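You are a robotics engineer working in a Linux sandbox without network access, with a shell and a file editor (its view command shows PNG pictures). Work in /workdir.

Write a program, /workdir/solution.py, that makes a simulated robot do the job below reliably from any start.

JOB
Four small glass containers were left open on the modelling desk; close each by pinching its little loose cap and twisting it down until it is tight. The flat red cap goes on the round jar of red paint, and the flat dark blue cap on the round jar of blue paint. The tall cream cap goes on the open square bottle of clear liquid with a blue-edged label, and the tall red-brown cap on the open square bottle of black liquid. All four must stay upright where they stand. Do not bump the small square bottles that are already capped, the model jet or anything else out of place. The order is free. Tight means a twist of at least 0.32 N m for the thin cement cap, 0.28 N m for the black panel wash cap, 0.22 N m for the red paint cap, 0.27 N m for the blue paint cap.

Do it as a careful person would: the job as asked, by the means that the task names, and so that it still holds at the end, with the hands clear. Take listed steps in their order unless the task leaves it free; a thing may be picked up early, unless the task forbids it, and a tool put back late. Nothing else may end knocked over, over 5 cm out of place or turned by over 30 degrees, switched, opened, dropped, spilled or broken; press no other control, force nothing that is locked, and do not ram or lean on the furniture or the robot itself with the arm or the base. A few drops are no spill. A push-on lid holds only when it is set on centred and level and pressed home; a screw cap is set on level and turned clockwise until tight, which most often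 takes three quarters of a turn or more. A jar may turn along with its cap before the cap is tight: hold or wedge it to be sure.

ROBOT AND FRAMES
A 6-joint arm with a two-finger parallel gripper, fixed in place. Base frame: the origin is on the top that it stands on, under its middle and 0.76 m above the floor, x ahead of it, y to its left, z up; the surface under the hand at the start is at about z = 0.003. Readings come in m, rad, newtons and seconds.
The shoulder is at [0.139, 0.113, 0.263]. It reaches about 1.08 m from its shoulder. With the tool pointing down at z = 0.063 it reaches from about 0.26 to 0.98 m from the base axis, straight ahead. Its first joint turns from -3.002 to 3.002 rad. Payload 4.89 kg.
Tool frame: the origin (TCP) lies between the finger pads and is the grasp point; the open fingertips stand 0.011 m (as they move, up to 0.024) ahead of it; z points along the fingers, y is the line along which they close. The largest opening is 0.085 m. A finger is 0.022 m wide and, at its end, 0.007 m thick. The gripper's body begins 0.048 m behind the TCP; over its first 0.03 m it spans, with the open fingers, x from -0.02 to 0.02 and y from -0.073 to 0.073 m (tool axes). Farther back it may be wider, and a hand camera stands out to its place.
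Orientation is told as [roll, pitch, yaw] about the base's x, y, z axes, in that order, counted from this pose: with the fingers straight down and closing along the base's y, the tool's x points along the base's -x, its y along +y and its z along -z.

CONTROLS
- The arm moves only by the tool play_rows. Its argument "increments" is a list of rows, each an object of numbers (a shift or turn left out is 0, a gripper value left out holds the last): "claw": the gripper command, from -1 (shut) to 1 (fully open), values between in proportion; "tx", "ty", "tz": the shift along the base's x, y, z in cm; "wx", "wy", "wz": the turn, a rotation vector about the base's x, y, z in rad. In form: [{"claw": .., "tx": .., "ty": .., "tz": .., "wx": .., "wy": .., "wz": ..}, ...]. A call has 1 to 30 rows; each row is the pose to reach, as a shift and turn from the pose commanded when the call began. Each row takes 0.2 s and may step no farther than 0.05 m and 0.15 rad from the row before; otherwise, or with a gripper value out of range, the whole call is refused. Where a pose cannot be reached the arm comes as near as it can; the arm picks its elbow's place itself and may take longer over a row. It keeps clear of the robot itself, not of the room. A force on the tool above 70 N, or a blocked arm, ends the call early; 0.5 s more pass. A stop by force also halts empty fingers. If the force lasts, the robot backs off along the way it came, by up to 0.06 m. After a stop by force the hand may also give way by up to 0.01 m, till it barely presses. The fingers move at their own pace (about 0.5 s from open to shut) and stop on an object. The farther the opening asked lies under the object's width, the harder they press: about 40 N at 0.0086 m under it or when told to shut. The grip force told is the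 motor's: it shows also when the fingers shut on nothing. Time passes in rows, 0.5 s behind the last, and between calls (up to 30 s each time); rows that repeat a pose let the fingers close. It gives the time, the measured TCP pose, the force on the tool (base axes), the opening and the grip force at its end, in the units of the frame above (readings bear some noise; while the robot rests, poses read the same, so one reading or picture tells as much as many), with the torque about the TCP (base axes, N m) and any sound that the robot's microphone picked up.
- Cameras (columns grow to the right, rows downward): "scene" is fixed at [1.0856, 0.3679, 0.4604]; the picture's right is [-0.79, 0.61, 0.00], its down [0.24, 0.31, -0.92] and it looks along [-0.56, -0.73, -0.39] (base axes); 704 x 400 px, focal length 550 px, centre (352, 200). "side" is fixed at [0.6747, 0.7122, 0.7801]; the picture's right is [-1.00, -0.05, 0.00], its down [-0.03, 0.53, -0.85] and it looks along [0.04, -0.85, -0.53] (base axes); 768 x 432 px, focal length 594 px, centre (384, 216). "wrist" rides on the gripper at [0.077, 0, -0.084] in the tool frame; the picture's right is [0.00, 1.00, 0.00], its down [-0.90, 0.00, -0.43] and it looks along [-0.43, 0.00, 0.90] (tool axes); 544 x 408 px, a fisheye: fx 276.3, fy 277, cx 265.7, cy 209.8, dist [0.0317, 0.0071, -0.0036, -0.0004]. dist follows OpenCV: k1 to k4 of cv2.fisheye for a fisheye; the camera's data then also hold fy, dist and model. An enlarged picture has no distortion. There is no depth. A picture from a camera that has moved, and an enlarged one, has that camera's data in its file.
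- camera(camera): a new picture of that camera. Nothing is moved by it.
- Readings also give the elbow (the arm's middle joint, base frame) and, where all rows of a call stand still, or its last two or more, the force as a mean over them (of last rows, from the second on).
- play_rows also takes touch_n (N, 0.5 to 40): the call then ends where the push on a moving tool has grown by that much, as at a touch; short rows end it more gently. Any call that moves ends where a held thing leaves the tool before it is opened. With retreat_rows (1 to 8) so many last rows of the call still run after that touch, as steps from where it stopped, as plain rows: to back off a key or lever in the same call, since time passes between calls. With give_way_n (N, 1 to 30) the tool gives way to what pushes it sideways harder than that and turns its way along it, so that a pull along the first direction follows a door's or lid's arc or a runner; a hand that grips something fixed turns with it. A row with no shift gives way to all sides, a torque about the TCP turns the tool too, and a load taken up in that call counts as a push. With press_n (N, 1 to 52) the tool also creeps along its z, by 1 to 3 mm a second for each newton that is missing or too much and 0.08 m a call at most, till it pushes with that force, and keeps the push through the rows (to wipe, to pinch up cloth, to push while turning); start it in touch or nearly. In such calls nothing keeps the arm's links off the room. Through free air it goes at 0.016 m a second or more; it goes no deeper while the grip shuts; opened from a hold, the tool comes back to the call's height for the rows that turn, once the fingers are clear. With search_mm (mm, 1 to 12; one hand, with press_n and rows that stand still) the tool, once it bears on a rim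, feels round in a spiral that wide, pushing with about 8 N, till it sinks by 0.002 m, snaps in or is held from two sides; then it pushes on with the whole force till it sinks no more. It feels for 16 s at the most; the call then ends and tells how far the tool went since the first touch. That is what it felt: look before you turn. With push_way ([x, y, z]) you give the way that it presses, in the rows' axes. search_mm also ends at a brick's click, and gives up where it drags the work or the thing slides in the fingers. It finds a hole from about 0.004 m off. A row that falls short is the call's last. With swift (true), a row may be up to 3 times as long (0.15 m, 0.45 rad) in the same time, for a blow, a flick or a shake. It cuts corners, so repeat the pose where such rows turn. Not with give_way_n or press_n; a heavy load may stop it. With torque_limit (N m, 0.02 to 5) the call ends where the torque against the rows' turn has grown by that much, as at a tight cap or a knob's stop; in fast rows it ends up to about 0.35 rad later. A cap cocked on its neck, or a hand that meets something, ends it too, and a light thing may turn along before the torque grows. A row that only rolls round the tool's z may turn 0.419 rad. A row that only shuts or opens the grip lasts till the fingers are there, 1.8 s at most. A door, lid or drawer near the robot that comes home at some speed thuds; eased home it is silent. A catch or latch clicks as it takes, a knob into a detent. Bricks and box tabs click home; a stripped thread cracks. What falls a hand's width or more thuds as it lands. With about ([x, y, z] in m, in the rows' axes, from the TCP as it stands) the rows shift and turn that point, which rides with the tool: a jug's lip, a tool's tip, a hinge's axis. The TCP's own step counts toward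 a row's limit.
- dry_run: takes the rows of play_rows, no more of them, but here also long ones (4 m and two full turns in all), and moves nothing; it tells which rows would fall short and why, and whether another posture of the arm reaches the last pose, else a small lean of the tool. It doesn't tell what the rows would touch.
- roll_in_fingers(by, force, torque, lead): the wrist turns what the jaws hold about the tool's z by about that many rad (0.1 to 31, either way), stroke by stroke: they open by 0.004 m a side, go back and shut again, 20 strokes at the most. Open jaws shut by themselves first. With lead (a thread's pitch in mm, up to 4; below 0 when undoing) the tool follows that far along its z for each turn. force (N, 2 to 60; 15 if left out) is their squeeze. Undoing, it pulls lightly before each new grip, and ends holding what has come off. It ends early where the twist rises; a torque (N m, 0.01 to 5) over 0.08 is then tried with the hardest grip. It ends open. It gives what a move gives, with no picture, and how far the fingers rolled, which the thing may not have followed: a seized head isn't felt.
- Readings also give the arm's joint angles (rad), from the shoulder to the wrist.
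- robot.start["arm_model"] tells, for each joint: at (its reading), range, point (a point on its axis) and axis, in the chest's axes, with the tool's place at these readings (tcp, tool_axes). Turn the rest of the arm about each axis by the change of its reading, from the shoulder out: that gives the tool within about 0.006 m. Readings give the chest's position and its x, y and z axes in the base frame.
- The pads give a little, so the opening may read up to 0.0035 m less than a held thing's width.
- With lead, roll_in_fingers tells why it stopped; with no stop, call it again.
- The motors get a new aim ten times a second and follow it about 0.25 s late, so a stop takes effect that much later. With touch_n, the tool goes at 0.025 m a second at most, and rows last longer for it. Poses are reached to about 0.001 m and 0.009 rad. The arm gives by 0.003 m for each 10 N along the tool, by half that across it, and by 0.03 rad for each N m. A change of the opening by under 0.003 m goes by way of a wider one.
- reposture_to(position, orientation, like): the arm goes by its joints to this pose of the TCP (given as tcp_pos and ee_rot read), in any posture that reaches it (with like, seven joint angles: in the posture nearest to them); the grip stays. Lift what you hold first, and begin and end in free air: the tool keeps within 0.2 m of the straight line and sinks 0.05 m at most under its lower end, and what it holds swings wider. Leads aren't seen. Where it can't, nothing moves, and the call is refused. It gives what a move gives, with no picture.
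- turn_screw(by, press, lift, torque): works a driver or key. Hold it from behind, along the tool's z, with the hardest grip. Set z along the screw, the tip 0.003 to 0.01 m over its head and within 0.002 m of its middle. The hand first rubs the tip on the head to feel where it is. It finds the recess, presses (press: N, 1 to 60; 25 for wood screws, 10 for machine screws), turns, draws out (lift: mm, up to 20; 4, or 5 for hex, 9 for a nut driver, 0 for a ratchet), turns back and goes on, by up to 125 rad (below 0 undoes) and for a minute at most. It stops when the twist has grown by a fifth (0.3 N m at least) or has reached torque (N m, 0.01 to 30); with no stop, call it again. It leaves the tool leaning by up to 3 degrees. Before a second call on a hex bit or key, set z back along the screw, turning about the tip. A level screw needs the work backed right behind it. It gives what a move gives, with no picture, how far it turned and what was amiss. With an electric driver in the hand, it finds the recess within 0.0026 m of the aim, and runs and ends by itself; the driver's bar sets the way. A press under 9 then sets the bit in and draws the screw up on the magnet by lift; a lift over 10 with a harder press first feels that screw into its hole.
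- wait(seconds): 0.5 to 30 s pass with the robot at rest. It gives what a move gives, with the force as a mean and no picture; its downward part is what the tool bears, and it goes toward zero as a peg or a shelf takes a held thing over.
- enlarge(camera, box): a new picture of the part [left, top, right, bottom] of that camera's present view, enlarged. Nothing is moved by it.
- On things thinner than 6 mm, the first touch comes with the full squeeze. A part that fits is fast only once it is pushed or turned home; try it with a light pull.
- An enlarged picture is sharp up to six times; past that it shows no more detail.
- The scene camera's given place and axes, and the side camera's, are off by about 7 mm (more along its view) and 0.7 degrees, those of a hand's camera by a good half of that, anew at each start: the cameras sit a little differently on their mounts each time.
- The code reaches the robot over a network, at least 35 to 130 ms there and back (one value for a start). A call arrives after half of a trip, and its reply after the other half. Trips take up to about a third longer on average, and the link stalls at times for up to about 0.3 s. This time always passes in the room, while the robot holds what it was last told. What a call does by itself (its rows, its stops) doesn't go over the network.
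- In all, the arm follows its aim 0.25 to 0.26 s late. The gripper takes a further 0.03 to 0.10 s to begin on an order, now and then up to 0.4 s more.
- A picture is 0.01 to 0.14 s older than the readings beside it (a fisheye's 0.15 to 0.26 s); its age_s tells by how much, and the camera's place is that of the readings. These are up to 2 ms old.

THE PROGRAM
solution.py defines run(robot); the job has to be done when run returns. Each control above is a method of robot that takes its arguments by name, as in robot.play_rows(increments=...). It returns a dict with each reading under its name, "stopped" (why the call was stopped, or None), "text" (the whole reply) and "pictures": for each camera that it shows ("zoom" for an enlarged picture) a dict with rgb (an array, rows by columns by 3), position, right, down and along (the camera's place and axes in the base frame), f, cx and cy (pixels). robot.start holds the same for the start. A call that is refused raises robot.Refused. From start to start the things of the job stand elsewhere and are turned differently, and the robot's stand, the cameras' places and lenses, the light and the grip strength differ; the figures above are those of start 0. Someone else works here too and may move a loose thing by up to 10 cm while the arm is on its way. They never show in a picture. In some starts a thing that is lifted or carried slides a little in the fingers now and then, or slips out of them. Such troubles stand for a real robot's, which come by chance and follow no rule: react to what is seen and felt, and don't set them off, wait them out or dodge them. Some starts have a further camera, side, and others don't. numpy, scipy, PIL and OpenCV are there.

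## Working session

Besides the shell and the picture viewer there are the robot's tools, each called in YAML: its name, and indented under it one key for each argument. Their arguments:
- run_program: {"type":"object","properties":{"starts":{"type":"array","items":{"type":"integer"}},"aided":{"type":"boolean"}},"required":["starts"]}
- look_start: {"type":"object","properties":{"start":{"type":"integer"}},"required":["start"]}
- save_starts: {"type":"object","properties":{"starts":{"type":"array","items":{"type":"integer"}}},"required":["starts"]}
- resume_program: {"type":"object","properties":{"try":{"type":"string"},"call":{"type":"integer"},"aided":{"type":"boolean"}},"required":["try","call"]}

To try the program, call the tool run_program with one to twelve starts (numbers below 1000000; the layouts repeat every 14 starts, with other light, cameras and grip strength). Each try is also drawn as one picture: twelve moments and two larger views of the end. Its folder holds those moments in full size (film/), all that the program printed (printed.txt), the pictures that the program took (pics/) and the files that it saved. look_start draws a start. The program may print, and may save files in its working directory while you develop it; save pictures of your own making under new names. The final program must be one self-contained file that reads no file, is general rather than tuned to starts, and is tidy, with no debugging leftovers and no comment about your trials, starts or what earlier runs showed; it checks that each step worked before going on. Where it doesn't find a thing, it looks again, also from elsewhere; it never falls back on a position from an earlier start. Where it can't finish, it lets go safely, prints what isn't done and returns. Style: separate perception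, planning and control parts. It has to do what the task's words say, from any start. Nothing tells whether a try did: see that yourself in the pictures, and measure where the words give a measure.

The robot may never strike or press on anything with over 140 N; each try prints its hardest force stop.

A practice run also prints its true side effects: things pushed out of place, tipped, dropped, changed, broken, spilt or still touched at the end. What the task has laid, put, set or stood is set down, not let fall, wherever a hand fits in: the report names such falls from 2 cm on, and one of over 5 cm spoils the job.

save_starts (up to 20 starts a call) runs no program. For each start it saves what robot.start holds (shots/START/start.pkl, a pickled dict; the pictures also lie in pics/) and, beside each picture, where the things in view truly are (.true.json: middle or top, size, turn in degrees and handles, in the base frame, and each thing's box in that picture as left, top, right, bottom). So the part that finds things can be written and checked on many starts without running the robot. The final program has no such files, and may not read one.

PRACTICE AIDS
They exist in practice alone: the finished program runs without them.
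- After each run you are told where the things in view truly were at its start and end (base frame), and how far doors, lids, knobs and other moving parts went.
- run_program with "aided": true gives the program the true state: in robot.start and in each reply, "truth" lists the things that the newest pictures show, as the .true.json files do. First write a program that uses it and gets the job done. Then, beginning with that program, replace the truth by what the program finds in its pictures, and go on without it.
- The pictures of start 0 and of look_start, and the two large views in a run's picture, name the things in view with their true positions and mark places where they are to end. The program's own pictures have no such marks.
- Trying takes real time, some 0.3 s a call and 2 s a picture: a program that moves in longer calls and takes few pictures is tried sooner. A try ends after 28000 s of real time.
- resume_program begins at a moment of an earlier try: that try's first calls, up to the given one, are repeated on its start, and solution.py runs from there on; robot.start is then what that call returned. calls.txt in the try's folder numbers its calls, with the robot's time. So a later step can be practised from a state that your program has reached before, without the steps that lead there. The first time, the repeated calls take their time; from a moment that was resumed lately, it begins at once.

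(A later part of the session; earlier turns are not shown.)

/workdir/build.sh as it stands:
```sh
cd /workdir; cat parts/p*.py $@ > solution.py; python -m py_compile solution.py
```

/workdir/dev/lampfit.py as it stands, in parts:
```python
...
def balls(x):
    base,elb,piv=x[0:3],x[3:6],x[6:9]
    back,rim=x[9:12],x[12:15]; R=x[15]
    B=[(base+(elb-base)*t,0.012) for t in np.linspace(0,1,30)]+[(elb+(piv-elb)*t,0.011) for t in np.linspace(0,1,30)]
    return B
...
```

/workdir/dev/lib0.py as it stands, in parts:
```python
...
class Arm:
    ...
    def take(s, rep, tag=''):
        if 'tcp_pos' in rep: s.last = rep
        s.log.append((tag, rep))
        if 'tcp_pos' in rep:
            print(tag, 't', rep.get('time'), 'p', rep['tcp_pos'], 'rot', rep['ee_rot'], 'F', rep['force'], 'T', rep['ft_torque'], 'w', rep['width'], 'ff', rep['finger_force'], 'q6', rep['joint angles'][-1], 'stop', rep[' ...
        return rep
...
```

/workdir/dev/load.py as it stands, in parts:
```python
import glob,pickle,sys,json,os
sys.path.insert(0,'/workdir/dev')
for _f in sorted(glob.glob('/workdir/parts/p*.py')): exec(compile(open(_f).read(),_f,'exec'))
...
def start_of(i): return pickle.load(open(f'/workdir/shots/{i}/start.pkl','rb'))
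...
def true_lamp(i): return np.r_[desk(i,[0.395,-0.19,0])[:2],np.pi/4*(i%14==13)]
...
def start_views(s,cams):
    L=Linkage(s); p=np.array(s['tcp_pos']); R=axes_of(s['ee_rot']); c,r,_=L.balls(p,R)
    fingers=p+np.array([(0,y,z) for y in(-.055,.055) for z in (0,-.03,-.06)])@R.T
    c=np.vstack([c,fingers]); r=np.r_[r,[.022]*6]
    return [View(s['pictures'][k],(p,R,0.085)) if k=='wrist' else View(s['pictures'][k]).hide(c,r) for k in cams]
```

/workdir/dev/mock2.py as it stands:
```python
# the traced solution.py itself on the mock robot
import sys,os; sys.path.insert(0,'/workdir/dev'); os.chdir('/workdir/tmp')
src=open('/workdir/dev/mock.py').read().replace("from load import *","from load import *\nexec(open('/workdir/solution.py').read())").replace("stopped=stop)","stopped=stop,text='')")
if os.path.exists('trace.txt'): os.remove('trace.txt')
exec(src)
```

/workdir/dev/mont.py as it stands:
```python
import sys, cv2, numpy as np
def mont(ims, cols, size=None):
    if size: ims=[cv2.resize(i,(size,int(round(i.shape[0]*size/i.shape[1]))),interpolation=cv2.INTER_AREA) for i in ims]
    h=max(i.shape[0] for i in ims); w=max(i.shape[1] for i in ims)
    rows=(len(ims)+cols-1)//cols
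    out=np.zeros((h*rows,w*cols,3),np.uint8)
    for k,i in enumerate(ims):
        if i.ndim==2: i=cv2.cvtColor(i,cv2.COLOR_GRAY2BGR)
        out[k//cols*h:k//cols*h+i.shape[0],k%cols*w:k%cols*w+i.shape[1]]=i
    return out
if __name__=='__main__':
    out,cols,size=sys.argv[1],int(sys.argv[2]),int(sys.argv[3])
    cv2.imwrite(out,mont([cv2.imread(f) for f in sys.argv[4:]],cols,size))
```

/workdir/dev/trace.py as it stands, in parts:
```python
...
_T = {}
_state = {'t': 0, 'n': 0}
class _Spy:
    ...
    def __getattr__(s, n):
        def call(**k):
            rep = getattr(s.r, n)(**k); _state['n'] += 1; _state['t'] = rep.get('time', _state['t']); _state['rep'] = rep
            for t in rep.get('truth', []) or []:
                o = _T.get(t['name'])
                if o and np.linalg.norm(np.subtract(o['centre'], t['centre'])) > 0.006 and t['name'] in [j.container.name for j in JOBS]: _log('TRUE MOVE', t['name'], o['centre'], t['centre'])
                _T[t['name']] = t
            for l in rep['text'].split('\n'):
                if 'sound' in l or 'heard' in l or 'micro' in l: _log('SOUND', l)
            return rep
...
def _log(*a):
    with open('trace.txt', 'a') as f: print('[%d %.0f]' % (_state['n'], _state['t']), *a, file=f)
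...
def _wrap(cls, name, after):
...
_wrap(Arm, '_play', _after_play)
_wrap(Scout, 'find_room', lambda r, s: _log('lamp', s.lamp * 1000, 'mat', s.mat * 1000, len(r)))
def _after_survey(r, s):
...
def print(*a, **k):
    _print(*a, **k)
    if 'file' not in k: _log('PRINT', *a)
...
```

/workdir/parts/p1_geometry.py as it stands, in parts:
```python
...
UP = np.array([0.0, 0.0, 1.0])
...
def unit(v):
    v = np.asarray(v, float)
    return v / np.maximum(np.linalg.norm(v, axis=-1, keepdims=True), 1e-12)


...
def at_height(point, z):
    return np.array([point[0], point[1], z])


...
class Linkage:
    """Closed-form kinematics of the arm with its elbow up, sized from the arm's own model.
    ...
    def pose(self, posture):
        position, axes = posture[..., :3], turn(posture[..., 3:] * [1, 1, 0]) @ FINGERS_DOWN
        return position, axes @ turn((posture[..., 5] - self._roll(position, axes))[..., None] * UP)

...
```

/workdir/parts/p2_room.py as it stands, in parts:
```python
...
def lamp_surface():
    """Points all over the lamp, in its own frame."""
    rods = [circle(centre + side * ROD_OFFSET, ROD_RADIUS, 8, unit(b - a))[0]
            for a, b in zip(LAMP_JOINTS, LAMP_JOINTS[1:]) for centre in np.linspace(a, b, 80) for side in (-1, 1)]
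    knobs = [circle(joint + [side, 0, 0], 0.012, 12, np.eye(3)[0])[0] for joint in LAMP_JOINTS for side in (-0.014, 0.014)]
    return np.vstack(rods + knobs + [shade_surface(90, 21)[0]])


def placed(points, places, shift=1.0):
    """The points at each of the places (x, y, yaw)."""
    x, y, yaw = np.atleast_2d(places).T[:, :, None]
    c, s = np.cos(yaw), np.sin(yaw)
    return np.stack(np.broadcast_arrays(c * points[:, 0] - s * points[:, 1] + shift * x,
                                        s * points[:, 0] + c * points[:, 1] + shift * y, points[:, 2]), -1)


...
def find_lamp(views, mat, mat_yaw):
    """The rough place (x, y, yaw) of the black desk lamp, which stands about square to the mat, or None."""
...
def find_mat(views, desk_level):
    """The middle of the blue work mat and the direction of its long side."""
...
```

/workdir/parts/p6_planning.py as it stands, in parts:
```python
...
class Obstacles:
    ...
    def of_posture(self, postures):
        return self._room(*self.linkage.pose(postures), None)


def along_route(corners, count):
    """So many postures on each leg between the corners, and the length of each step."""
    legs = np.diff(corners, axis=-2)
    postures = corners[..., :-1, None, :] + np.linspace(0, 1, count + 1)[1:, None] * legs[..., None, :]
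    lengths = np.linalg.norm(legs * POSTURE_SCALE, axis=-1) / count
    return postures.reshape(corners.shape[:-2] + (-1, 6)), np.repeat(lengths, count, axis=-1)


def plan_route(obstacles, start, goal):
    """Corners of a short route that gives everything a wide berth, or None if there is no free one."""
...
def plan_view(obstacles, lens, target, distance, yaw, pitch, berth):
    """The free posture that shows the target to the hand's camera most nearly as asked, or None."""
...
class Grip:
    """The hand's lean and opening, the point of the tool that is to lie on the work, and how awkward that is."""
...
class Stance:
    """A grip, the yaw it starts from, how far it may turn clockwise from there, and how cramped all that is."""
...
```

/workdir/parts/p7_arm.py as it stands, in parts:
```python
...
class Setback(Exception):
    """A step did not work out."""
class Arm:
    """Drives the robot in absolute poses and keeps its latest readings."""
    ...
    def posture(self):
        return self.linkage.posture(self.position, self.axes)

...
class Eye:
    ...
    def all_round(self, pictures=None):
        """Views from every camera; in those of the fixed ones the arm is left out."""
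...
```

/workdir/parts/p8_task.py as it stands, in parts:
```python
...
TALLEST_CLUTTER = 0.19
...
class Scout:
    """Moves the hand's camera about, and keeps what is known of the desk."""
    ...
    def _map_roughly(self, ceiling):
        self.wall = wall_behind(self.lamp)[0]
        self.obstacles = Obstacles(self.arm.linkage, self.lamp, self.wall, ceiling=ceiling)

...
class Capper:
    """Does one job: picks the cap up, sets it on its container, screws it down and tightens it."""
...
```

```bash
cd /workdir; cat > dev/t30.py <<'E'
import sys; sys.path.insert(0,'/workdir/dev')
from load import *
np.set_printoptions(precision=3,suppress=True,linewidth=200)
n=int(sys.argv[1]); s=start_of(n)
class R:
    start=s
    class Refused(Exception): pass
arm=Arm(R); sc=Scout(arm)
print(arm.position, s['ee_rot'], s['joint angles'])
views=sc.eye.all_round(s['pictures']); mat=find_mat(views,0.0); lamp=find_lamp(views,*mat); print(mat,lamp,true_lamp(n))
sc.mat,sc.lamp=mat[0],lamp
toward=unit(at_height(lamp,0.0)-sc.mat); sc._map_roughly(min(TALLEST_CLUTTER,arm.position[2]-0.05))
goal=plan_view(sc.obstacles,sc.eye.in_tool.position,sc.mat+0.32*toward+0.24*UP,0.42,np.arctan2(toward[1],toward[0])-0.3,-0.9,0.05)
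route=plan_route(sc.obstacles,arm.posture(),goal); print(route)
P=along_route(route,300)[0]; p,a=arm.linkage.pose(P)
print('room',sc.obstacles.of_posture(P)[::30])
d=np.linalg.norm(Rotation.from_matrix(a[1:]@np.swapaxes(a[:-1],1,2)).as_rotvec(),axis=1); print(d.max(),d.argmax(), np.linalg.norm(np.diff(p,axis=0),axis=1).max())
E
python dev/t30.py 102; cat parts/p2_room.py
```

```text
[ 0.191 -0.338  0.282] [0.0, 0.002, 0.0] [-1.58, -0.305, 0.0, 2.253, 1.948, 1.573, -1.578]
(array([ 0.735, -0.14 ,  0.   ]), np.float64(0.0)) [ 0.444 -0.191  0.003] [ 0.445 -0.19   0.   ]
[[ 0.191 -0.338  0.282  0.     0.002 -1.578]
 [ 0.093 -0.064  0.323 -0.384  0.028 -1.231]
 [ 0.446 -0.079  0.397 -0.286  0.621  0.834]
 [ 0.596 -0.038  0.404 -0.482  0.751  2.2  ]
 [ 0.622 -0.039  0.447 -0.551  0.712  2.626]]
room [0.002 0.031 0.042 0.061 0.07  0.07  0.07  0.07  0.07  0.07  0.07  0.07  0.07  0.07  0.07  0.07  0.07  0.07  0.07  0.07  0.07  0.07  0.07  0.07  0.07  0.07  0.07  0.07  0.07  0.07  0.07  0.07  0.07
 0.07  0.07  0.07  0.07  0.07  0.07  0.07 ]
0.11640708277553258 355 0.0011999823900257997
# ======================================================================================
# Perception of the room: the desk lamp and the work mat
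# ======================================================================================

# The shape of the lamp, about the spot under its shade: two arms of twin rods, and the shade.
LAMP_JOINTS = np.array([(-0.196, -0.332, 0.020), (-0.234, -0.209, 0.497), (-0.046, 0.034, 0.307)])
ROD_RADIUS = 0.0053
ROD_OFFSET = np.array([0.0062, 0.0015, 0.0])
SHADE_AXIS = np.array([(0.0, 0.052, 0.300), (0.0, -0.050, 0.260)])
SHADE_PROFILE = ((0.0, 0.027), (0.2, 0.029), (0.35, 0.046), (0.5, 0.060), (0.7, 0.074), (0.85, 0.081), (1.0, 0.086))


def shade_surface(per_ring, rings):
    """Points on the lamp's shade and their outward directions, in the lamp's own frame."""
    back, rim = SHADE_AXIS
    axis, shares = unit(rim - back), np.linspace(0, 1, rings)
    radii = np.interp(shares, *np.transpose(SHADE_PROFILE))
    slopes = np.gradient(radii, shares * np.linalg.norm(rim - back))
    parts = []
    for share, radius, slope in [*zip(shares, radii, slopes), (0, radii[0], 2), (1, radii[-1], -0.6), (1, radii[-1], -2.5)]:
        points, outward = circle(back + share * (rim - back), radius, per_ring, axis)
        parts.append((points, unit(outward - slope * axis)))
    return tuple(np.vstack(part) for part in zip(*parts))


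def lamp_surface():
    """Points all over the lamp, in its own frame."""
    rods = [circle(centre + side * ROD_OFFSET, ROD_RADIUS, 8, unit(b - a))[0]
            for a, b in zip(LAMP_JOINTS, LAMP_JOINTS[1:]) for centre in np.linspace(a, b, 80) for side in (-1, 1)]
    knobs = [circle(joint + [side, 0, 0], 0.012, 12, np.eye(3)[0])[0] for joint in LAMP_JOINTS for side in (-0.014, 0.014)]
    return np.vstack(rods + knobs + [shade_surface(90, 21)[0]])


def placed(points, places, shift=1.0):
    """The points at each of the places (x, y, yaw)."""
    x, y, yaw = np.atleast_2d(places).T[:, :, None]
    c, s = np.cos(yaw), np.sin(yaw)
    return np.stack(np.broadcast_arrays(c * points[:, 0] - s * points[:, 1] + shift * x,
                                        s * points[:, 0] + c * points[:, 1] + shift * y, points[:, 2]), -1)


def darkness(view):
    """How black each pixel is, and whether it shows the room."""
    value = view.rgb.max(2).astype(np.float32)
    level = np.log(value + 6) - np.log(np.percentile(value, 90))
    dark = np.dstack([np.clip((-0.6 - level) / 1.0, 0, 1), view.clear]).astype(np.float32)
    dark[[0, -1], :, 1] = dark[:, [0, -1], 1] = 0
    return dark


def lamp_outline(view, places, count):
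    """For each place, points on the lamp's outline in this view and the outward directions there."""
    points, outward = (placed(part, places, shift) for part, shift in zip(shade_surface(count, 9), (1.0, 0.0)))
    facing = dot(unit(view.position - points), outward)
    grazing = np.argpartition(abs(facing), count, axis=1)[:, :count, None]
    parts = [(np.take_along_axis(points, grazing, 1), np.take_along_axis(outward, grazing, 1))]
    for a, b in zip(LAMP_JOINTS, LAMP_JOINTS[1:]):
        centres = placed(np.linspace(a, b, count // 3 + 2)[1:-1], places)
        aside = unit(np.cross(placed(np.array([b - a]), places, 0.0), centres - view.position))
        half = ROD_RADIUS + abs(dot(aside, placed(ROD_OFFSET[None], places, 0.0)))[..., None]
        parts += [(centres + side * half * aside, side * aside) for side in (-1, 1)]
    return (np.concatenate(part, 1) for part in zip(*parts))


def lamp_match(view, dark, places, count, reach, shifts):
    """How well the lamp at each place explains the black shapes in a view that may be off by any of the shifts."""
    points, outward = lamp_outline(view, places, count)
    inner, outer = (view.project(points + step * outward) for step in (-min(reach, ROD_RADIUS), reach))
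    scores = []
    for shift in shifts:
        (within, inner_clear), (beyond, outer_clear) = (np.moveaxis(sample(dark, p + shift), -1, 0) for p in (inner, outer))
        evidence = inner_clear * (outer_clear * (within - beyond) + 0.4 * (within - 1.2))
        scores.append(evidence.mean(1) - 0.0004 * shift @ shift)
    return np.max(scores, axis=0)


def best_lamp_place(views, places, stages):
    """Narrows the places down in stages of (outline points, reach, shift step, kept places, step to their neighbours)."""
    darks = [darkness(view) for view in views]
    neighbours = np.array(list(itertools.product((-1, 0, 1), repeat=3))) * [1, 1, 3]
    for count, reach, shift_step, kept, step in stages:
        shifts = level_grid(np.zeros(3), 12.5, shift_step)[..., :2].reshape(-1, 2)
        shifts = shifts[np.linalg.norm(shifts, axis=1) < 13]
        scores = np.concatenate([sum(lamp_match(view, dark, batch, count, reach, shifts) for view, dark in zip(views, darks))
                                 for batch in np.array_split(places, len(places) // 500 + 1)])
        best = np.argsort(-scores)[:kept]
        places = np.unique((places[best, None] + step * neighbours).reshape(-1, 3).round(5), axis=0)
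    return places[0], scores.max()


def wall_behind(places):
    """For places of the lamp, the plane (normal, offset) just behind its foot, which is clamped to the desk's back edge."""
    normal = heading(np.atleast_2d(places)[:, 2] + np.pi / 2)
    return np.c_[normal, 0.02 - dot(normal, placed(LAMP_JOINTS[:1], places)[:, 0])]


def find_lamp(views, mat, mat_yaw):
    """The rough place (x, y, yaw) of the black desk lamp, which stands about square to the mat, or None."""
    spots = level_grid(at_height(mat, SHADE_AXIS[:, 2].mean()), 0.8, 0.02).reshape(-1, 3)
    black, light = np.zeros((2, len(spots)), bool)
    for view in views:
        pixels = view.project(spots)
        dark, clear = sample(cv2.blur(darkness(view), (15, 15)), pixels).T
        black |= view.inside(pixels) & (dark > 0.75)
        light |= view.inside(pixels) & (dark < 0.05) & (clear > 0.99) & (view.dist is None)
    yaws = mat_yaw + np.radians(np.add.outer(np.arange(0, 360, 90), np.arange(-8, 9, 4))).ravel()
    places = np.array([(x, y, yaw) for x, y, _ in spots[black & ~light] for yaw in yaws]).reshape(-1, 3)
    places = places[(wall_behind(places) @ np.array([[0, 0, 0, 1], [*mat, 1]]).T > 0.2).all(1)]
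    if not len(places):
        return None
    place, match = best_lamp_place(views, places, ((18, 0.014, 8, 150, 0.009), (24, 0.008, 4, 30, 0.005),
                                                   (36, 0.005, 3, 10, 0.003), (48, 0.004, 2, 1, 0.0)))
    return place if match > 0.1 else None


def refine_lamp(views, rough):
    """The place of the lamp near a rough one, from views whose poses are exact."""
    places = rough + np.array(list(itertools.product(np.arange(-3, 4), repeat=3))) * [0.008, 0.008, 0.024]
    return best_lamp_place(views, places, ((24, 0.008, 13, 20, 0.004), (48, 0.005, 13, 10, 0.002),
                                           (60, 0.004, 13, 5, 0.001), (60, 0.004, 13, 1, 0.0)))[0]


def mat_mask(view):
    hue, saturation, value = cv2.cvtColor(cv2.GaussianBlur(view.rgb, (0, 0), 1), cv2.COLOR_RGB2HSV).transpose(2, 0, 1)
    return (hue > 98) & (hue < 122) & (saturation > 150) & (value > 50)


def find_mat(views, desk_level):
    """The middle of the blue work mat and the direction of its long side."""
    cell = 0.01
    grid = np.stack(np.meshgrid(np.arange(-0.3, 1.3, cell), np.arange(-1.0, 1.0, cell), [desk_level], indexing="ij"), -1)[:, :, 0]
    blue = np.zeros(grid.shape[:2], bool)
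    for view in views:
        pixels = view.project(grid)
        blue |= view.inside(pixels) & (sample(mat_mask(view).astype(np.float32), pixels) > 0.5)
    labels, count = ndimage.label(ndimage.binary_closing(blue, iterations=2))
    if not count:
        return None
    sizes = np.bincount(labels.ravel())[1:]
    if sizes.max() * cell ** 2 < 0.012:
        return None
    largest = grid[labels == sizes.argmax() + 1].mean(0)
    parts = [k + 1 for k, size in enumerate(sizes)
             if size > 0.15 * sizes.max() and np.linalg.norm(grid[labels == k + 1].mean(0) - largest) < 0.35]
    middle, sides, degrees = cv2.minAreaRect(grid[np.isin(labels, parts)][:, :2].astype(np.float32))
    return at_height(middle, desk_level), np.radians(degrees + (90 if sides[1] > sides[0] else 0))
```

View /workdir/runs/029_start102/film.png

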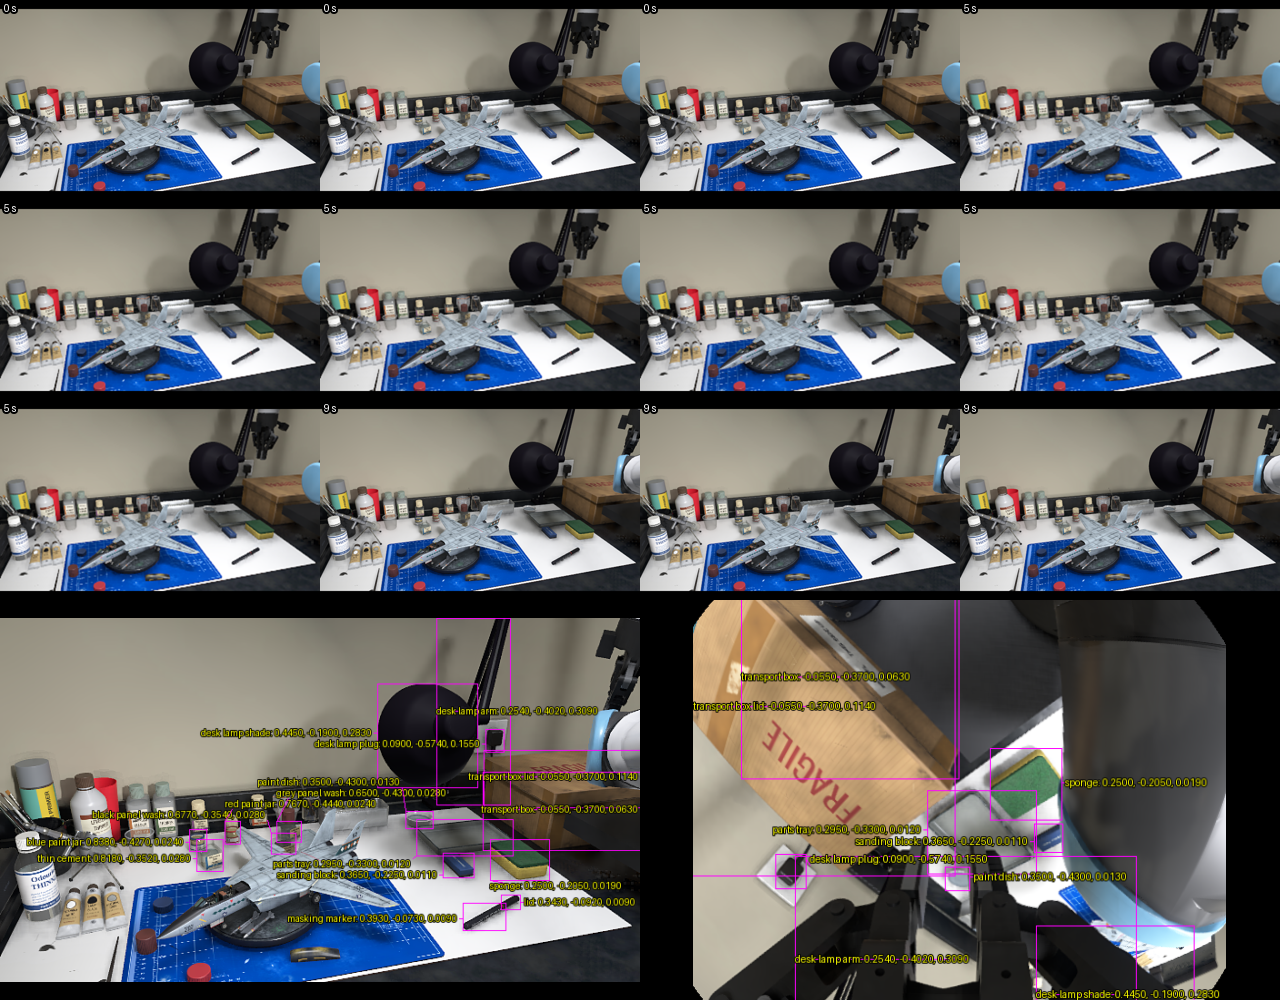

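```bash
cd /workdir; ls runs/029_start105/pics | wc -l; ls runs/029_start105/pics | sed -E 's/[0-9]+_//' | sort | uniq -c; head -3 runs/029_start105/trace.txt | cut -c1-250; grep -n "down \|PRINT\|SOUND\|stopped\|blocked" runs/029_start105/trace.txt | cut -c1-150 | head -70; for d in runs/029_*; do head -2 $d/trace.txt | grep -o "set_opening p \[[^]]*\]\|lamp \[[^]]*\]"; grep -o "survey.*wall [^]]*" $d/trace.txt; done
```

```text
222
      1 scene.json
      1 scene.png
      1 side.json
      1 side.png
     31 wrist.json
     31 wrist.png
     78 zoom.json
     78 zoom.png
[1 5]     set_opening p [508.5 -76.  258. ] roll -27 F [-0.7  1.   0.6] w 0.0202 
[6 19] lamp [ 397.  -193.  6280.2] mat [ 670. -150.    0.] 2
[65 100] survey 28 lamp [ 392.  -192.  6283.2] wall [ 17.4 999.8   0.  567. ] mount [-2.7 -2.6 -3.   1.8 -1.3  1.4] level 0.004581663641583411 120098
14:[119 320] down yaw 90 pitch 28 bank 0 sweep 0 hold [-8.  0. 39.] cost 1.29
17:[130 334] down yaw 60 pitch 28 bank 0 sweep 130 hold [-8.3  0.  39.6] cost 0.86
20:[146 365] down yaw 60 pitch 28 bank 0 sweep 130 hold [-8.3  0.  39.6] cost 0.86
21:[147 368]     _follow p [ 644.1 -347.7   88.6] roll -93 F [ 0.3 -0.7  0.6] w 0.0267 stopped in row 9: the force on the tool changed by
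38:[178 426] down yaw 0 pitch 0 bank 0 sweep 130 hold [ 0.  0. 35.] cost 0.51
64:[209 490]     twist p [ 637.6 -355.3   79. ] roll 44 F [-0.5 -0.4  1.2] w 0.0265 stopped in row 14: the torque grew by the amount a
72:[217 502]     twist p [ 637.7 -355.4   79.1] roll -42 F [0.1 0.7 1.4] w 0.0269 stopped in row 2: the torque grew by the amount as
79:[236 537] down yaw 0 pitch 0 bank 0 sweep 20 hold [ 0.   0.  24.2] cost 1.05
80:[237 540]     _follow p [ 637.5 -355.3   93.1] roll -43 F [0.3 0.1 0.1] w 0.0 stopped in row 10: the force on the tool changed b
87:[243 550]     twist p [ 637.3 -355.6   93. ] roll -29 F [-1.8  1.8  6.4] w 0.0 stopped in row 3: the torque grew by the amount as
92:[256 593] down yaw 110 pitch 12 bank 0 sweep 0 hold [-1.1  0.  28.8] cost 1.08
95:[264 626] down yaw 355 pitch 12 bank 0 sweep 90 hold [-1. -0. 29.] cost 0.75
97:[267 628] down yaw 355 pitch 12 bank 0 sweep 90 hold [-1. -0. 29.] cost 0.75
98:[268 631]     _follow p [ 538.2 -389.6   69.1] roll -43 F [0.6 0.3 1. ] w 0.03 stopped in row 12: the force on the tool changed b
113:[293 679] down yaw 355 pitch 12 bank 0 sweep 90 hold [-1.1  0.  28.8] cost 0.75
136:[320 736]     twist p [ 535.7 -391.7   64.5] roll -10 F [ 0.3 -0.1  1.2] w 0.0304 stopped in row 6: the torque grew by the amount as
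144:[327 746]     twist p [ 536.9 -388.9   64. ] roll -42 F [-0.2  0.7  1.2] w 0.0307 stopped in row 2: the torque grew by the amount as
151:[344 781] down yaw 35 pitch 0 bank -8 sweep 20 hold [ 0.   0.  24.2] cost 1.26
152:[345 783]     _follow p [ 534.3 -390.7   72.8] roll -87 F [0.2 0.  1.2] w 0.0 stopped in row 10: the force on the tool changed b
157:[349 791]     twist p [ 533.5 -391.6   72.3] roll -75 F [-0.1 -0.9  7.9] w 0.0 stopped in row 3: the torque grew by the amount as
162:[361 843] down yaw 320 pitch 0 bank 0 sweep 0 hold [ 0.  0. 35.] cost 0.97
165:[371 857] down yaw 345 pitch 0 bank 0 sweep 60 hold [ 0.  -0.  35.3] cost 0.64
167:[373 859] down yaw 345 pitch 0 bank 0 sweep 60 hold [ 0.  -0.  35.3] cost 0.64
168:[374 862]     _follow p [ 733.4 -382.5   82.5] roll -25 F [ 0.3 -0.4 -0.9] w 0.0267 stopped in row 12: the force on the tool changed b
183:[403 915] down yaw 345 pitch 0 bank 0 sweep 60 hold [ 0.  0. 35.] cost 0.64
237:[465 1021]     twist p [ 733.7 -381.8   78.8] roll 33 F [-1.1  0.1  1.2] w 0.0267 stopped in row 11: the torque grew by the amount a
246:[473 1033]     twist p [ 733.9 -381.8   78.3] roll -24 F [-0.1  0.   1.4] w 0.0268 stopped in row 2: the torque grew by the amount as
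253:[490 1066] down yaw 0 pitch 0 bank 0 sweep 20 hold [ 0.   0.  24.2] cost 1.05
254:[491 1069]     _follow p [ 733.7 -381.3   93.2] roll -39 F [0.1 0.8 1.1] w 0.0001 stopped in row 11: the force on the tool changed b
258:[494 1075]     twist p [ 733.8 -381.4   92.5] roll -30 F [-0.5  0.9  5.5] w 0.0001 stopped in row 3: the torque grew by the amount as
263:[506 1096] down yaw 0 pitch -4 bank 0 sweep 0 hold [ 0.3  0.  27.4] cost 0.93
266:[516 1109] down yaw 40 pitch -4 bank 0 sweep 130 hold [ 0.4  0.  26.9] cost 0.60
268:[519 1112] down yaw 40 pitch -4 bank 0 sweep 130 hold [ 0.4  0.  26.9] cost 0.60
269:[520 1115]     _follow p [ 888.7 -330.4   66.6] roll -71 F [ 0.3  0.9 -0.2] w 0.0305 stopped in row 11: the force on the tool changed b
282:[542 1160] down yaw 40 pitch -4 bank 0 sweep 130 hold [ 0.3  0.  27.4] cost 0.59
302:[570 1212]     twist p [ 889.7 -329.6   63.2] roll -26 F [-0.9  0.   3.7] w 0.0305 stopped in row 8: the torque grew by the amount as
309:[579 1225]     twist p [ 889.5 -330.1   63. ] roll -70 F [-0.7 -0.2  3.4] w 0.0305 stopped in row 2: the torque grew by the amount as
316:[600 1257] down yaw 255 pitch 0 bank -2 sweep 20 hold [ 0.   0.  24.2] cost 1.10
317:[601 1260]     _follow p [ 890.3 -327.9   72.6] roll 74 F [-1.  -0.4  1.3] w 0.0 stopped in row 12: the force on the tool changed b
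321:[604 1266]     twist p [ 890.6 -327.6   72.2] roll 85 F [-0.3  0.1  7.4] w 0.0 stopped in row 3: the torque grew by the amount as
324:[616 1281] down yaw 255 pitch 0 bank -2 sweep 20 hold [ 0.   0.  24.2] cost 1.10
325:[617 1284]     _follow p [ 889.7 -328.1   72.4] roll 75 F [-0.5 -0.5 -0.5] w 0.0 stopped in row 12: the force on the tool changed b
329:[620 1290]     twist p [ 890.8 -328.6   72.2] roll 78 F [-0.6  0.5  7.3] w 0.0 stopped in row 2: the torque grew by the amount as
332:[625 1298] PRINT red paint jar: closed and tight
333:[625 1298] PRINT blue paint jar: closed and tight
334:[625 1298] PRINT black panel wash: closed and tight
335:[625 1298] PRINT thin cement: closed and tight
set_opening p [ 392.1 -367.7  324. ]
lamp [ 397.  -187.  6277.2]
survey 28 lamp [ 393.  -192.  6280.2] wall [-10.1 999.9   0.  588. 
set_opening p [ 527.7 -374.1  233.7]
lamp [ 392. -193.   -3.]
survey 28 lamp [ 393. -193.   -3.] wall [ 11.7 999.9   0.  570. 
set_opening p [ 190.9 -337.8  282.1]
set_opening p [423.5 121.6 269.8]
lamp [ 392.  -195.  6283.2]
survey 28 lamp [ 392.  -193.  6280.2] wall [ 29.2 999.6   0.  555. 
set_opening p [609.2 201.9 232.2]
lamp [ 391.  -192.  6283.2]
survey 28 lamp [ 392.  -193.  6283.2] wall [  -0. 1000.    0.  579.
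set_opening p [508.5 -76.  258. ]
lamp [ 397.  -193.  6280.2]
survey 28 lamp [ 392.  -192.  6283.2] wall [ 17.4 999.8   0.  567. 
set_opening p [ 515.2 -155.6  313. ]
lamp [ 396. -192.    3.]
survey 28 lamp [ 393. -192.    0.] wall [   4.4 1000.     0.   579. 
```

```bash
cd /workdir; python - <<'E'
import sys; sys.path.insert(0,'/workdir/dev')
from load import *
np.set_printoptions(precision=3,suppress=True,linewidth=200)
for n in sorted(map(int,os.listdir('shots')),key=lambda n:(n%14,n)):
    s=start_of(n); print(n,n%14,np.array(s['tcp_pos']),np.array(s['ee_rot']),list(s['pictures']))
E
```

```text
0 0 [ 0.525 -0.162  0.301] [0. 0. 0.] ['scene', 'wrist', 'side']
14 0 [0.487 0.177 0.272] [0. 0. 0.] ['scene', 'wrist', 'side']
1 1 [ 0.46  -0.454  0.259] [0. 0. 0.] ['scene', 'wrist', 'side']
15 1 [ 0.459 -0.391  0.288] [0. 0. 0.] ['scene', 'wrist', 'side']
29 1 [ 0.448 -0.088  0.289] [0. 0. 0.] ['scene', 'wrist', 'side']
2 2 [0.61  0.16  0.296] [0. 0. 0.] ['scene', 'wrist', 'side']
16 2 [ 0.417 -0.373  0.339] [0. 0. 0.] ['scene', 'wrist', 'side']
3 3 [ 0.323 -0.347  0.284] [0. 0. 0.] ['scene', 'wrist', 'side']
17 3 [ 0.58  -0.071  0.27 ] [0. 0. 0.] ['scene', 'wrist', 'side']
31 3 [ 0.269 -0.39   0.303] [0. 0. 0.] ['scene', 'wrist', 'side']
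4 4 [0.546 0.154 0.296] [0. 0. 0.] ['scene', 'wrist', 'side']
18 4 [ 0.573 -0.299  0.264] [0. 0. 0.] ['scene', 'wrist', 'side']
102 4 [ 0.191 -0.338  0.282] [0.    0.002 0.   ] ['scene', 'wrist', 'side']
5 5 [ 0.256 -0.399  0.299] [ 0.     0.    -0.002] ['scene', 'wrist', 'side']
19 5 [ 0.521 -0.031  0.285] [0. 0. 0.] ['scene', 'wrist', 'side']
33 5 [0.406 0.15  0.231] [0. 0. 0.] ['scene', 'wrist', 'side']
6 6 [0.758 0.209 0.155] [0. 0. 0.] ['scene', 'wrist', 'side']
20 6 [0.479 0.157 0.326] [0. 0. 0.] ['scene', 'wrist', 'side']
34 6 [ 0.551 -0.308  0.25 ] [0. 0. 0.] ['scene', 'wrist', 'side']
7 7 [ 0.499 -0.296  0.279] [0.    0.    0.001] ['scene', 'wrist', 'side']
21 7 [0.483 0.112 0.251] [0. 0. 0.] ['scene', 'wrist', 'side']
35 7 [ 0.616 -0.165  0.287] [0. 0. 0.] ['scene', 'wrist', 'side']
105 7 [ 0.508 -0.076  0.258] [0. 0. 0.] ['scene', 'wrist', 'side']
8 8 [0.43  0.163 0.258] [0. 0. 0.] ['scene', 'wrist', 'side']
22 8 [ 0.224 -0.5    0.419] [0. 0. 0.] ['scene', 'wrist', 'side']
9 9 [ 0.577 -0.124  0.276] [0. 0. 0.] ['scene', 'wrist', 'side']
23 9 [ 0.607 -0.188  0.323] [0. 0. 0.] ['scene', 'wrist', 'side']
10 10 [0.532 0.08  0.261] [ 0.     0.    -0.002] ['scene', 'wrist', 'side']
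24 10 [ 0.492 -0.166  0.312] [0. 0. 0.] ['scene', 'wrist', 'side']
11 11 [0.431 0.043 0.238] [ 0.     0.    -0.002] ['scene', 'wrist', 'side']
25 11 [ 0.476 -0.438  0.246] [0. 0. 0.] ['scene', 'wrist', 'side']
12 12 [0.606 0.109 0.299] [ 0.     0.    -0.002] ['scene', 'wrist', 'side']
26 12 [0.486 0.194 0.285] [0. 0. 0.] ['scene', 'wrist', 'side']
13 13 [0.127 0.056 0.353] [-0.395  0.565  0.246] ['scene', 'wrist', 'side']
27 13 [0.127 0.056 0.353] [-0.394  0.565  0.246] ['scene', 'wrist', 'side']
41 13 [0.127 0.056 0.353] [-0.394  0.566  0.246] ['scene', 'wrist', 'side']
```

```bash
cd /workdir; ls runs/029_start105/film; python - <<'E'
import cv2,glob,numpy as np
fs=sorted(glob.glob('/workdir/runs/029_start105/film/*.png'))
ims=[cv2.imread(f) for f in fs]; print([i.shape for i in ims][:2])
a=ims[0]
out=[]
for f,i in zip(fs,ims):
    if i.shape!=a.shape: continue
    d=cv2.cvtColor(i,cv2.COLOR_BGR2GRAY); g=cv2.cvtColor(a,cv2.COLOR_BGR2GRAY)
    out.append(cv2.resize(np.dstack([g,d,d]),None,fx=0.6,fy=0.6,interpolation=cv2.INTER_AREA))
while len(out)%3: out.append(out[0]*0)
cv2.imwrite('/workdir/tmp/a.png',np.vstack([np.hstack(out[k:k+3]) for k in range(0,len(out),3)]))
E
```

```text
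00_0s.png
01_33s.png
02_73s.png
03_97s.png
04_193s.png
05_312s.png
06_389s.png
07_537s.png
08_691s.png
09_879s.png
10_1205s.png
11_1298s.png
[(400, 640, 3), (400, 640, 3)]
```

View /workdir/tmp/a.png

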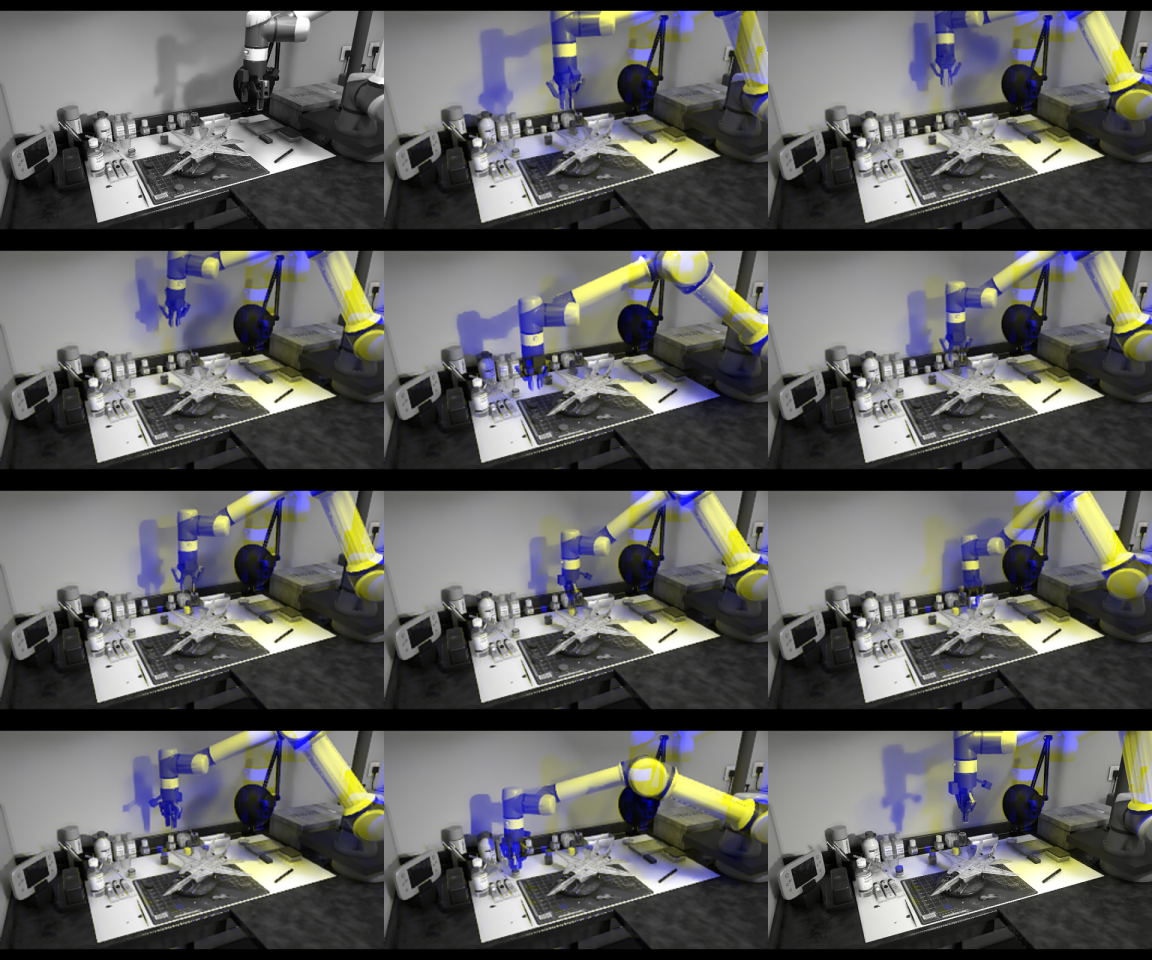

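```bash
cd /workdir; python - <<'E'
import cv2,glob,numpy as np
fs=sorted(glob.glob('/workdir/runs/029_start105/film/*.png'))
for f in fs:
    g=cv2.imread(f,0).astype(float)
    # left edge of the shade, rows about its middle
    rows=g[120:140,375:410].mean(0); lo,hi=rows.min(),rows.max(); 
    k=np.argmax(rows<(lo+hi)/2); x=375+k-1+(rows[k-1]-(lo+hi)/2)/(rows[k-1]-rows[k]) if k else -1
    print(f[-12:], '%.2f'%x, lo.round(),hi.round())
E
sed -n '113,160p' runs/029_start105/trace.txt | cut -c1-130 | grep -v "gap\|slid" | head -50
```

```text
lm/00_0s.png 389.62 15.0 112.0
m/01_33s.png 389.88 14.0 132.0
m/02_73s.png 389.75 17.0 126.0
m/03_97s.png 389.72 17.0 108.0
/04_193s.png 390.02 4.0 135.0
/05_312s.png 389.85 17.0 130.0
/06_389s.png 391.65 16.0 125.0
/07_537s.png 391.61 17.0 134.0
/08_691s.png 391.79 17.0 118.0
/09_879s.png 391.59 17.0 114.0
10_1205s.png 391.81 5.0 139.0
11_1298s.png 391.56 15.0 131.0
[293 679] down yaw 355 pitch 12 bank 0 sweep 90 hold [-1.1  0.  28.8] cost 0.75
[294 681]     set_opening p [ 537.  -388.7   67.5] roll -43 F [ 0.1  0.2 -0.4] w 0.0305 
[295 683]     press p [ 537.2 -388.4   67.3] roll -43 F [ 0.2  0.  20.1] w 0.0305 
[296 684]     press p [ 537.3 -388.5   67.2] roll -43 F [-0.7 -0.2 23.2] w 0.0305 
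[297 690]     twist p [ 532.6 -392.7   66.2] roll 39 F [-0.5  1.3 24.6] w 0.0305 
[299 692]     set_opening p [ 532.  -393.4   67.2] roll 39 F [0.4 1.  0. ] w 0.0391 
[301 697]     set_opening p [ 537.6 -388.4   66.6] roll -43 F [-0.2 -0.1 -0.8] w 0.0303 
[302 699]     press p [ 537.7 -388.4   66.3] roll -43 F [-0.6  0.4 23. ] w 0.0303 
[303 704]     twist p [ 532.3 -393.3   65.2] roll 39 F [-1.  -0.3 23.7] w 0.0303 
[305 707]     set_opening p [ 532.  -392.8   66.2] roll 39 F [ 0.3 -0.2  0.2] w 0.0394 
[307 711]     set_opening p [ 537.3 -388.4   65.4] roll -42 F [-0.8  1.4 -0.4] w 0.0301 
[308 713]     press p [ 537.5 -388.5   65.2] roll -42 F [-1.   0.  20.7] w 0.0301 
[309 714]     press p [ 537.4 -388.5   65.2] roll -42 F [ 0.5 -0.3 22.2] w 0.0301 
[310 720]     twist p [ 531.9 -392.6   64. ] roll 39 F [-1.3 -1.7 23.1] w 0.0301 
[312 723]     set_opening p [ 532.  -392.6   64.2] roll 39 F [ 0.6 -0.6 -0.9] w 0.0393 
[318 732]     set_opening p [ 537.1 -388.6   65. ] roll -43 F [ 0.  -0.2  0.6] w 0.0304 
[319 734]     press p [ 537.2 -388.9   64.7] roll -43 F [ 0.2 -0.2 21.5] w 0.0304 
[320 736]     twist p [ 535.7 -391.7   64.5] roll -10 F [ 0.3 -0.1  1.2] w 0.0304 stopped in row 6: the torque grew by the amount 
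[321 738]     set_opening p [ 535.8 -391.7   64.5] roll -10 F [ 0.1  1.1 -0.1] w 0.0397 
[323 740]     set_opening p [ 537.2 -388.6   64. ] roll -43 F [0.1 1.6 0.8] w 0.0307 
[324 742]     press p [ 537.3 -388.4   63.8] roll -43 F [-0.7  0.4 21. ] w 0.0307 
[325 744]     press p [ 537.4 -388.4   63.8] roll -43 F [-0.8  0.1 20.3] w 0.0307 
[326 745]     press p [ 537.1 -388.7   63.8] roll -43 F [ 1.4  1.7 23.5] w 0.0307 
[327 746]     twist p [ 536.9 -388.9   64. ] roll -42 F [-0.2  0.7  1.2] w 0.0307 stopped in row 2: the torque grew by the amount 
[328 748]     set_opening p [ 537.  -388.9   63.9] roll -42 F [ 0.2  0.  -0.3] w 0.0394 
[336 762] fit red paint cap 3 [ 531.8 -387.4   35.8] match 0.67 err None
[337 766]     set_opening p [ 491.4 -394.   160. ] roll 115 F [ 0.6  0.3 -0.3] w 0.0 
[344 781] down yaw 35 pitch 0 bank -8 sweep 20 hold [ 0.   0.  24.2] cost 1.26
[345 783]     _follow p [ 534.3 -390.7   72.8] roll -87 F [0.2 0.  1.2] w 0.0 stopped in row 10: the force on the tool changed b
[345 783]   touch [ 532.3 -387.9   48.8] above aim 4.9
[346 786]     press p [ 533.8 -390.8   71.3] roll -88 F [ 2.1 -0.2 55.2] w 0.0 
[347 788]     press p [ 533.9 -390.7   71.2] roll -87 F [ 0.1 -0.3 58.7] w 0.0 
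[348 790]     press p [ 534.  -390.6   71.2] roll -87 F [ 0.  -0.6 61.6] w 0.0 
[349 791]     twist p [ 533.5 -391.6   72.3] roll -75 F [-0.1 -0.9  7.9] w 0.0 stopped in row 3: the torque grew by the amount as
[353 795] glance red paint cap [0.2 0.5 0. ] match 0.60 err None
[354 804]     set_opening p [ 537.9 -400.6  147.7] roll -75 F [-0.7 -0.6 -1. ] w 0.0348 
```

```bash
cd /workdir; sed -n '12,37p' runs/029_start105/trace.txt | cut -c1-130; cat > dev/t31.py <<'E'
import sys; sys.path.insert(0,'/workdir/dev')
from load import *
np.set_printoptions(precision=1,suppress=True,linewidth=200)
s=start_of(105); L=Linkage(s)
for lamp in (np.array([.392,-.192,0]),np.array([.395,-.19,0])):
  tree=cKDTree(placed(lamp_surface(),lamp)[0])
  def room(p,a):
    c,r,_=L.balls(p,a); d=tree.query(c)[0]-r; return '%.1f(%d)'%(d.min()*1000,d.argmin())
  for name,yaw,place,hold in (('pick',90,[.711,-.52,.001],[-8,0,39]),('set',60,[.638,-.358,.053],[-8.3,0,39.6]),('set',20,[.638,-.358,.049],[-8.3,0,39.6])):
    st=Stance(Grip(np.radians(28),0,0.03,np.array(hold)/1000,0),np.radians(yaw),0,0)
    p,a=st.pose(np.array(place))
    print(name,yaw,[room(p-h*a[:,2],a) for h in (0,.02,.04,.07)])
E
python dev/t31.py
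```

```text
[114 312]     set_opening p [ 648.2 -316.4  143.4] roll -116 F [0.3 0.6 0.4] w 0.035 
[117 315] glance thin cement cap [-0.2  0.   0. ] match 0.74 err None
[119 320] down yaw 90 pitch 28 bank 0 sweep 0 hold [-8.  0. 39.] cost 1.29
[120 321]     set_opening p [ 711.3 -507.6   39.7] roll -135 F [ 0.  -0.8  1.2] w 0.0267 
[125 327] glance thin cement [-0.3  0.3  0. ] match 0.50 err None
[130 334] down yaw 60 pitch 28 bank 0 sweep 130 hold [-8.3  0.  39.6] cost 0.86
[131 334] glance thin cement [-0.3  0.6  0. ] match 0.14 err None
[139 348] fit thin cement 3 [ 638.  -357.4    3. ] match 0.58 err None
[146 365] down yaw 60 pitch 28 bank 0 sweep 130 hold [-8.3  0.  39.6] cost 0.86
[147 368]     _follow p [ 644.1 -347.7   88.6] roll -93 F [ 0.3 -0.7  0.6] w 0.0267 stopped in row 9: the force on the tool change
[147 368]   touch [ 638.4 -357.6   49.7] above aim 10.4
[148 369]     press p [ 644.  -347.8   88.6] roll -93 F [0.7 0.  7.6] w 0.0267 
[149 371]     press p [ 644.  -347.8   88.6] roll -93 F [-0.3  0.1 10.7] w 0.0267 
[150 372]     press p [ 644.  -347.7   88.5] roll -93 F [-0.3  0.7 18.7] w 0.0267 
[151 374]     press p [ 644.  -347.8   88.5] roll -93 F [-0.7  2.8 23.1] w 0.0267 
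[152 375]     press p [ 643.9 -347.8   88.5] roll -93 F [ 1.6 -1.2 22.2] w 0.0267 
[153 381]     twist p [ 649.3 -354.1   88.2] roll -51 F [ 1.5 -0.2 20.7] w 0.0267 
[154 382]   engages True
[154 382]   gap 6.4 [ 638.3 -357.1   49.4]
[155 384]     set_opening p [ 649.1 -353.2   87.3] roll -51 F [-0.2 -0.1  0.4] w 0.0348 
[163 398] fit thin cement cap 3 [ 638.  -356.6   48.9] match 0.52 err None
[163 398]   gap 5.8 [ 638.  -356.6   48.9]
[165 401] glance red paint jar [ 0.1 -0.4  0. ] match 0.67 err None
[167 403] glance black panel wash [ 0.3 -0.3  0. ] match 0.63 err None
[168 410]     set_opening p [ 696.9 -392.3  161.8] roll 122 F [-1.2  0.  -0.2] w 0.0348 
[173 418] glance thin cement cap [-0.3  0.4  0. ] match 0.53 err None
pick 90 ['17.3(21)', '21.5(22)', '27.1(23)', '36.5(24)']
set 60 ['21.7(27)', '35.3(27)', '49.6(28)', '71.5(28)']
set 20 ['64.7(24)', '76.8(24)', '89.0(24)', '106.3(23)']
pick 90 ['18.0(21)', '21.9(22)', '27.6(23)', '36.6(24)']
set 60 ['19.9(27)', '33.4(27)', '47.5(28)', '69.5(28)']
set 20 ['63.5(24)', '75.6(24)', '87.7(24)', '105.2(23)']
```

```bash
cd /workdir; python - <<'E'
p='dev/trace.py'; s=open(p).read()
s=s.replace('''                if 'sound' in l''','''                if 'hardest press' in l and l != _state.get('hard'): _state['hard'] = l; _log('HARD', l[:120], rep.get('tcp_pos'))
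                if 'sound' in l''')
s=s.replace('''                _T[t['name']] = t
''','''                if o and 'lamp' in t['name'] and np.linalg.norm(np.subtract(o['centre'], t['centre'])) > 0.0005: _log('LAMP MOVE', t['name'], o['centre'], t['centre'], rep.get('tcp_pos'))
                _T[t['name']] = t
''')
s=s.replace('''_wrap(Scout, 'find_room',''','''_plan_route = plan_route
def plan_route(ob, a, b):
    r = _plan_route(ob, a, b)
    try:
        if r is None: _log('NO ROUTE', a * 1000, b * 1000)
        else:
            P = along_route(r, 100)[0]; room = ob.of_posture(P); k = room.argmin()
            c, rad, _ = ob.linkage.balls(*ob.linkage.pose(P)); d = ob.lamp.query(c)[0] - rad; i, j = np.unravel_index(d.argmin(), d.shape)
            if room[k] < 0.015 or _state.get('all'): _log('route', len(r), 'room %.1f at %d/%d' % (room[k] * 1000, k, len(P)), 'lamp %.1f ball %d at %d' % (d.min() * 1000, j, i), (r * 1000).round().astype(int).tolist())
    except Exception as e: _log('HOOK ERROR route', repr(e))
    return r
_wrap(Scout, 'find_room',''')
open(p,'w').write(s)
E
cat > dev/quit.py <<'E'
_state['all'] = True
_c = Capper._screw_down
def _q(s): raise SystemExit
def _close_all(troubles):
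    class Stop(Exception): pass
    def stop(s): raise Stop
    Capper._screw_down = stop
    try: _ca(troubles)
    except Stop: raise Setback('dev stop')
_ca = close_all; close_all = _close_all
E
sh build.sh dev/trace.py dev/quit.py; python dev/mock2.py 7 2>&1 | tail -3; grep -c route tmp/trace.txt; grep HOOK tmp/trace.txt | head -3
```

```text
  File "<string>", line 1607, in run
  File "<string>", line 62, in survey
IndexError: list index out of range
0
```

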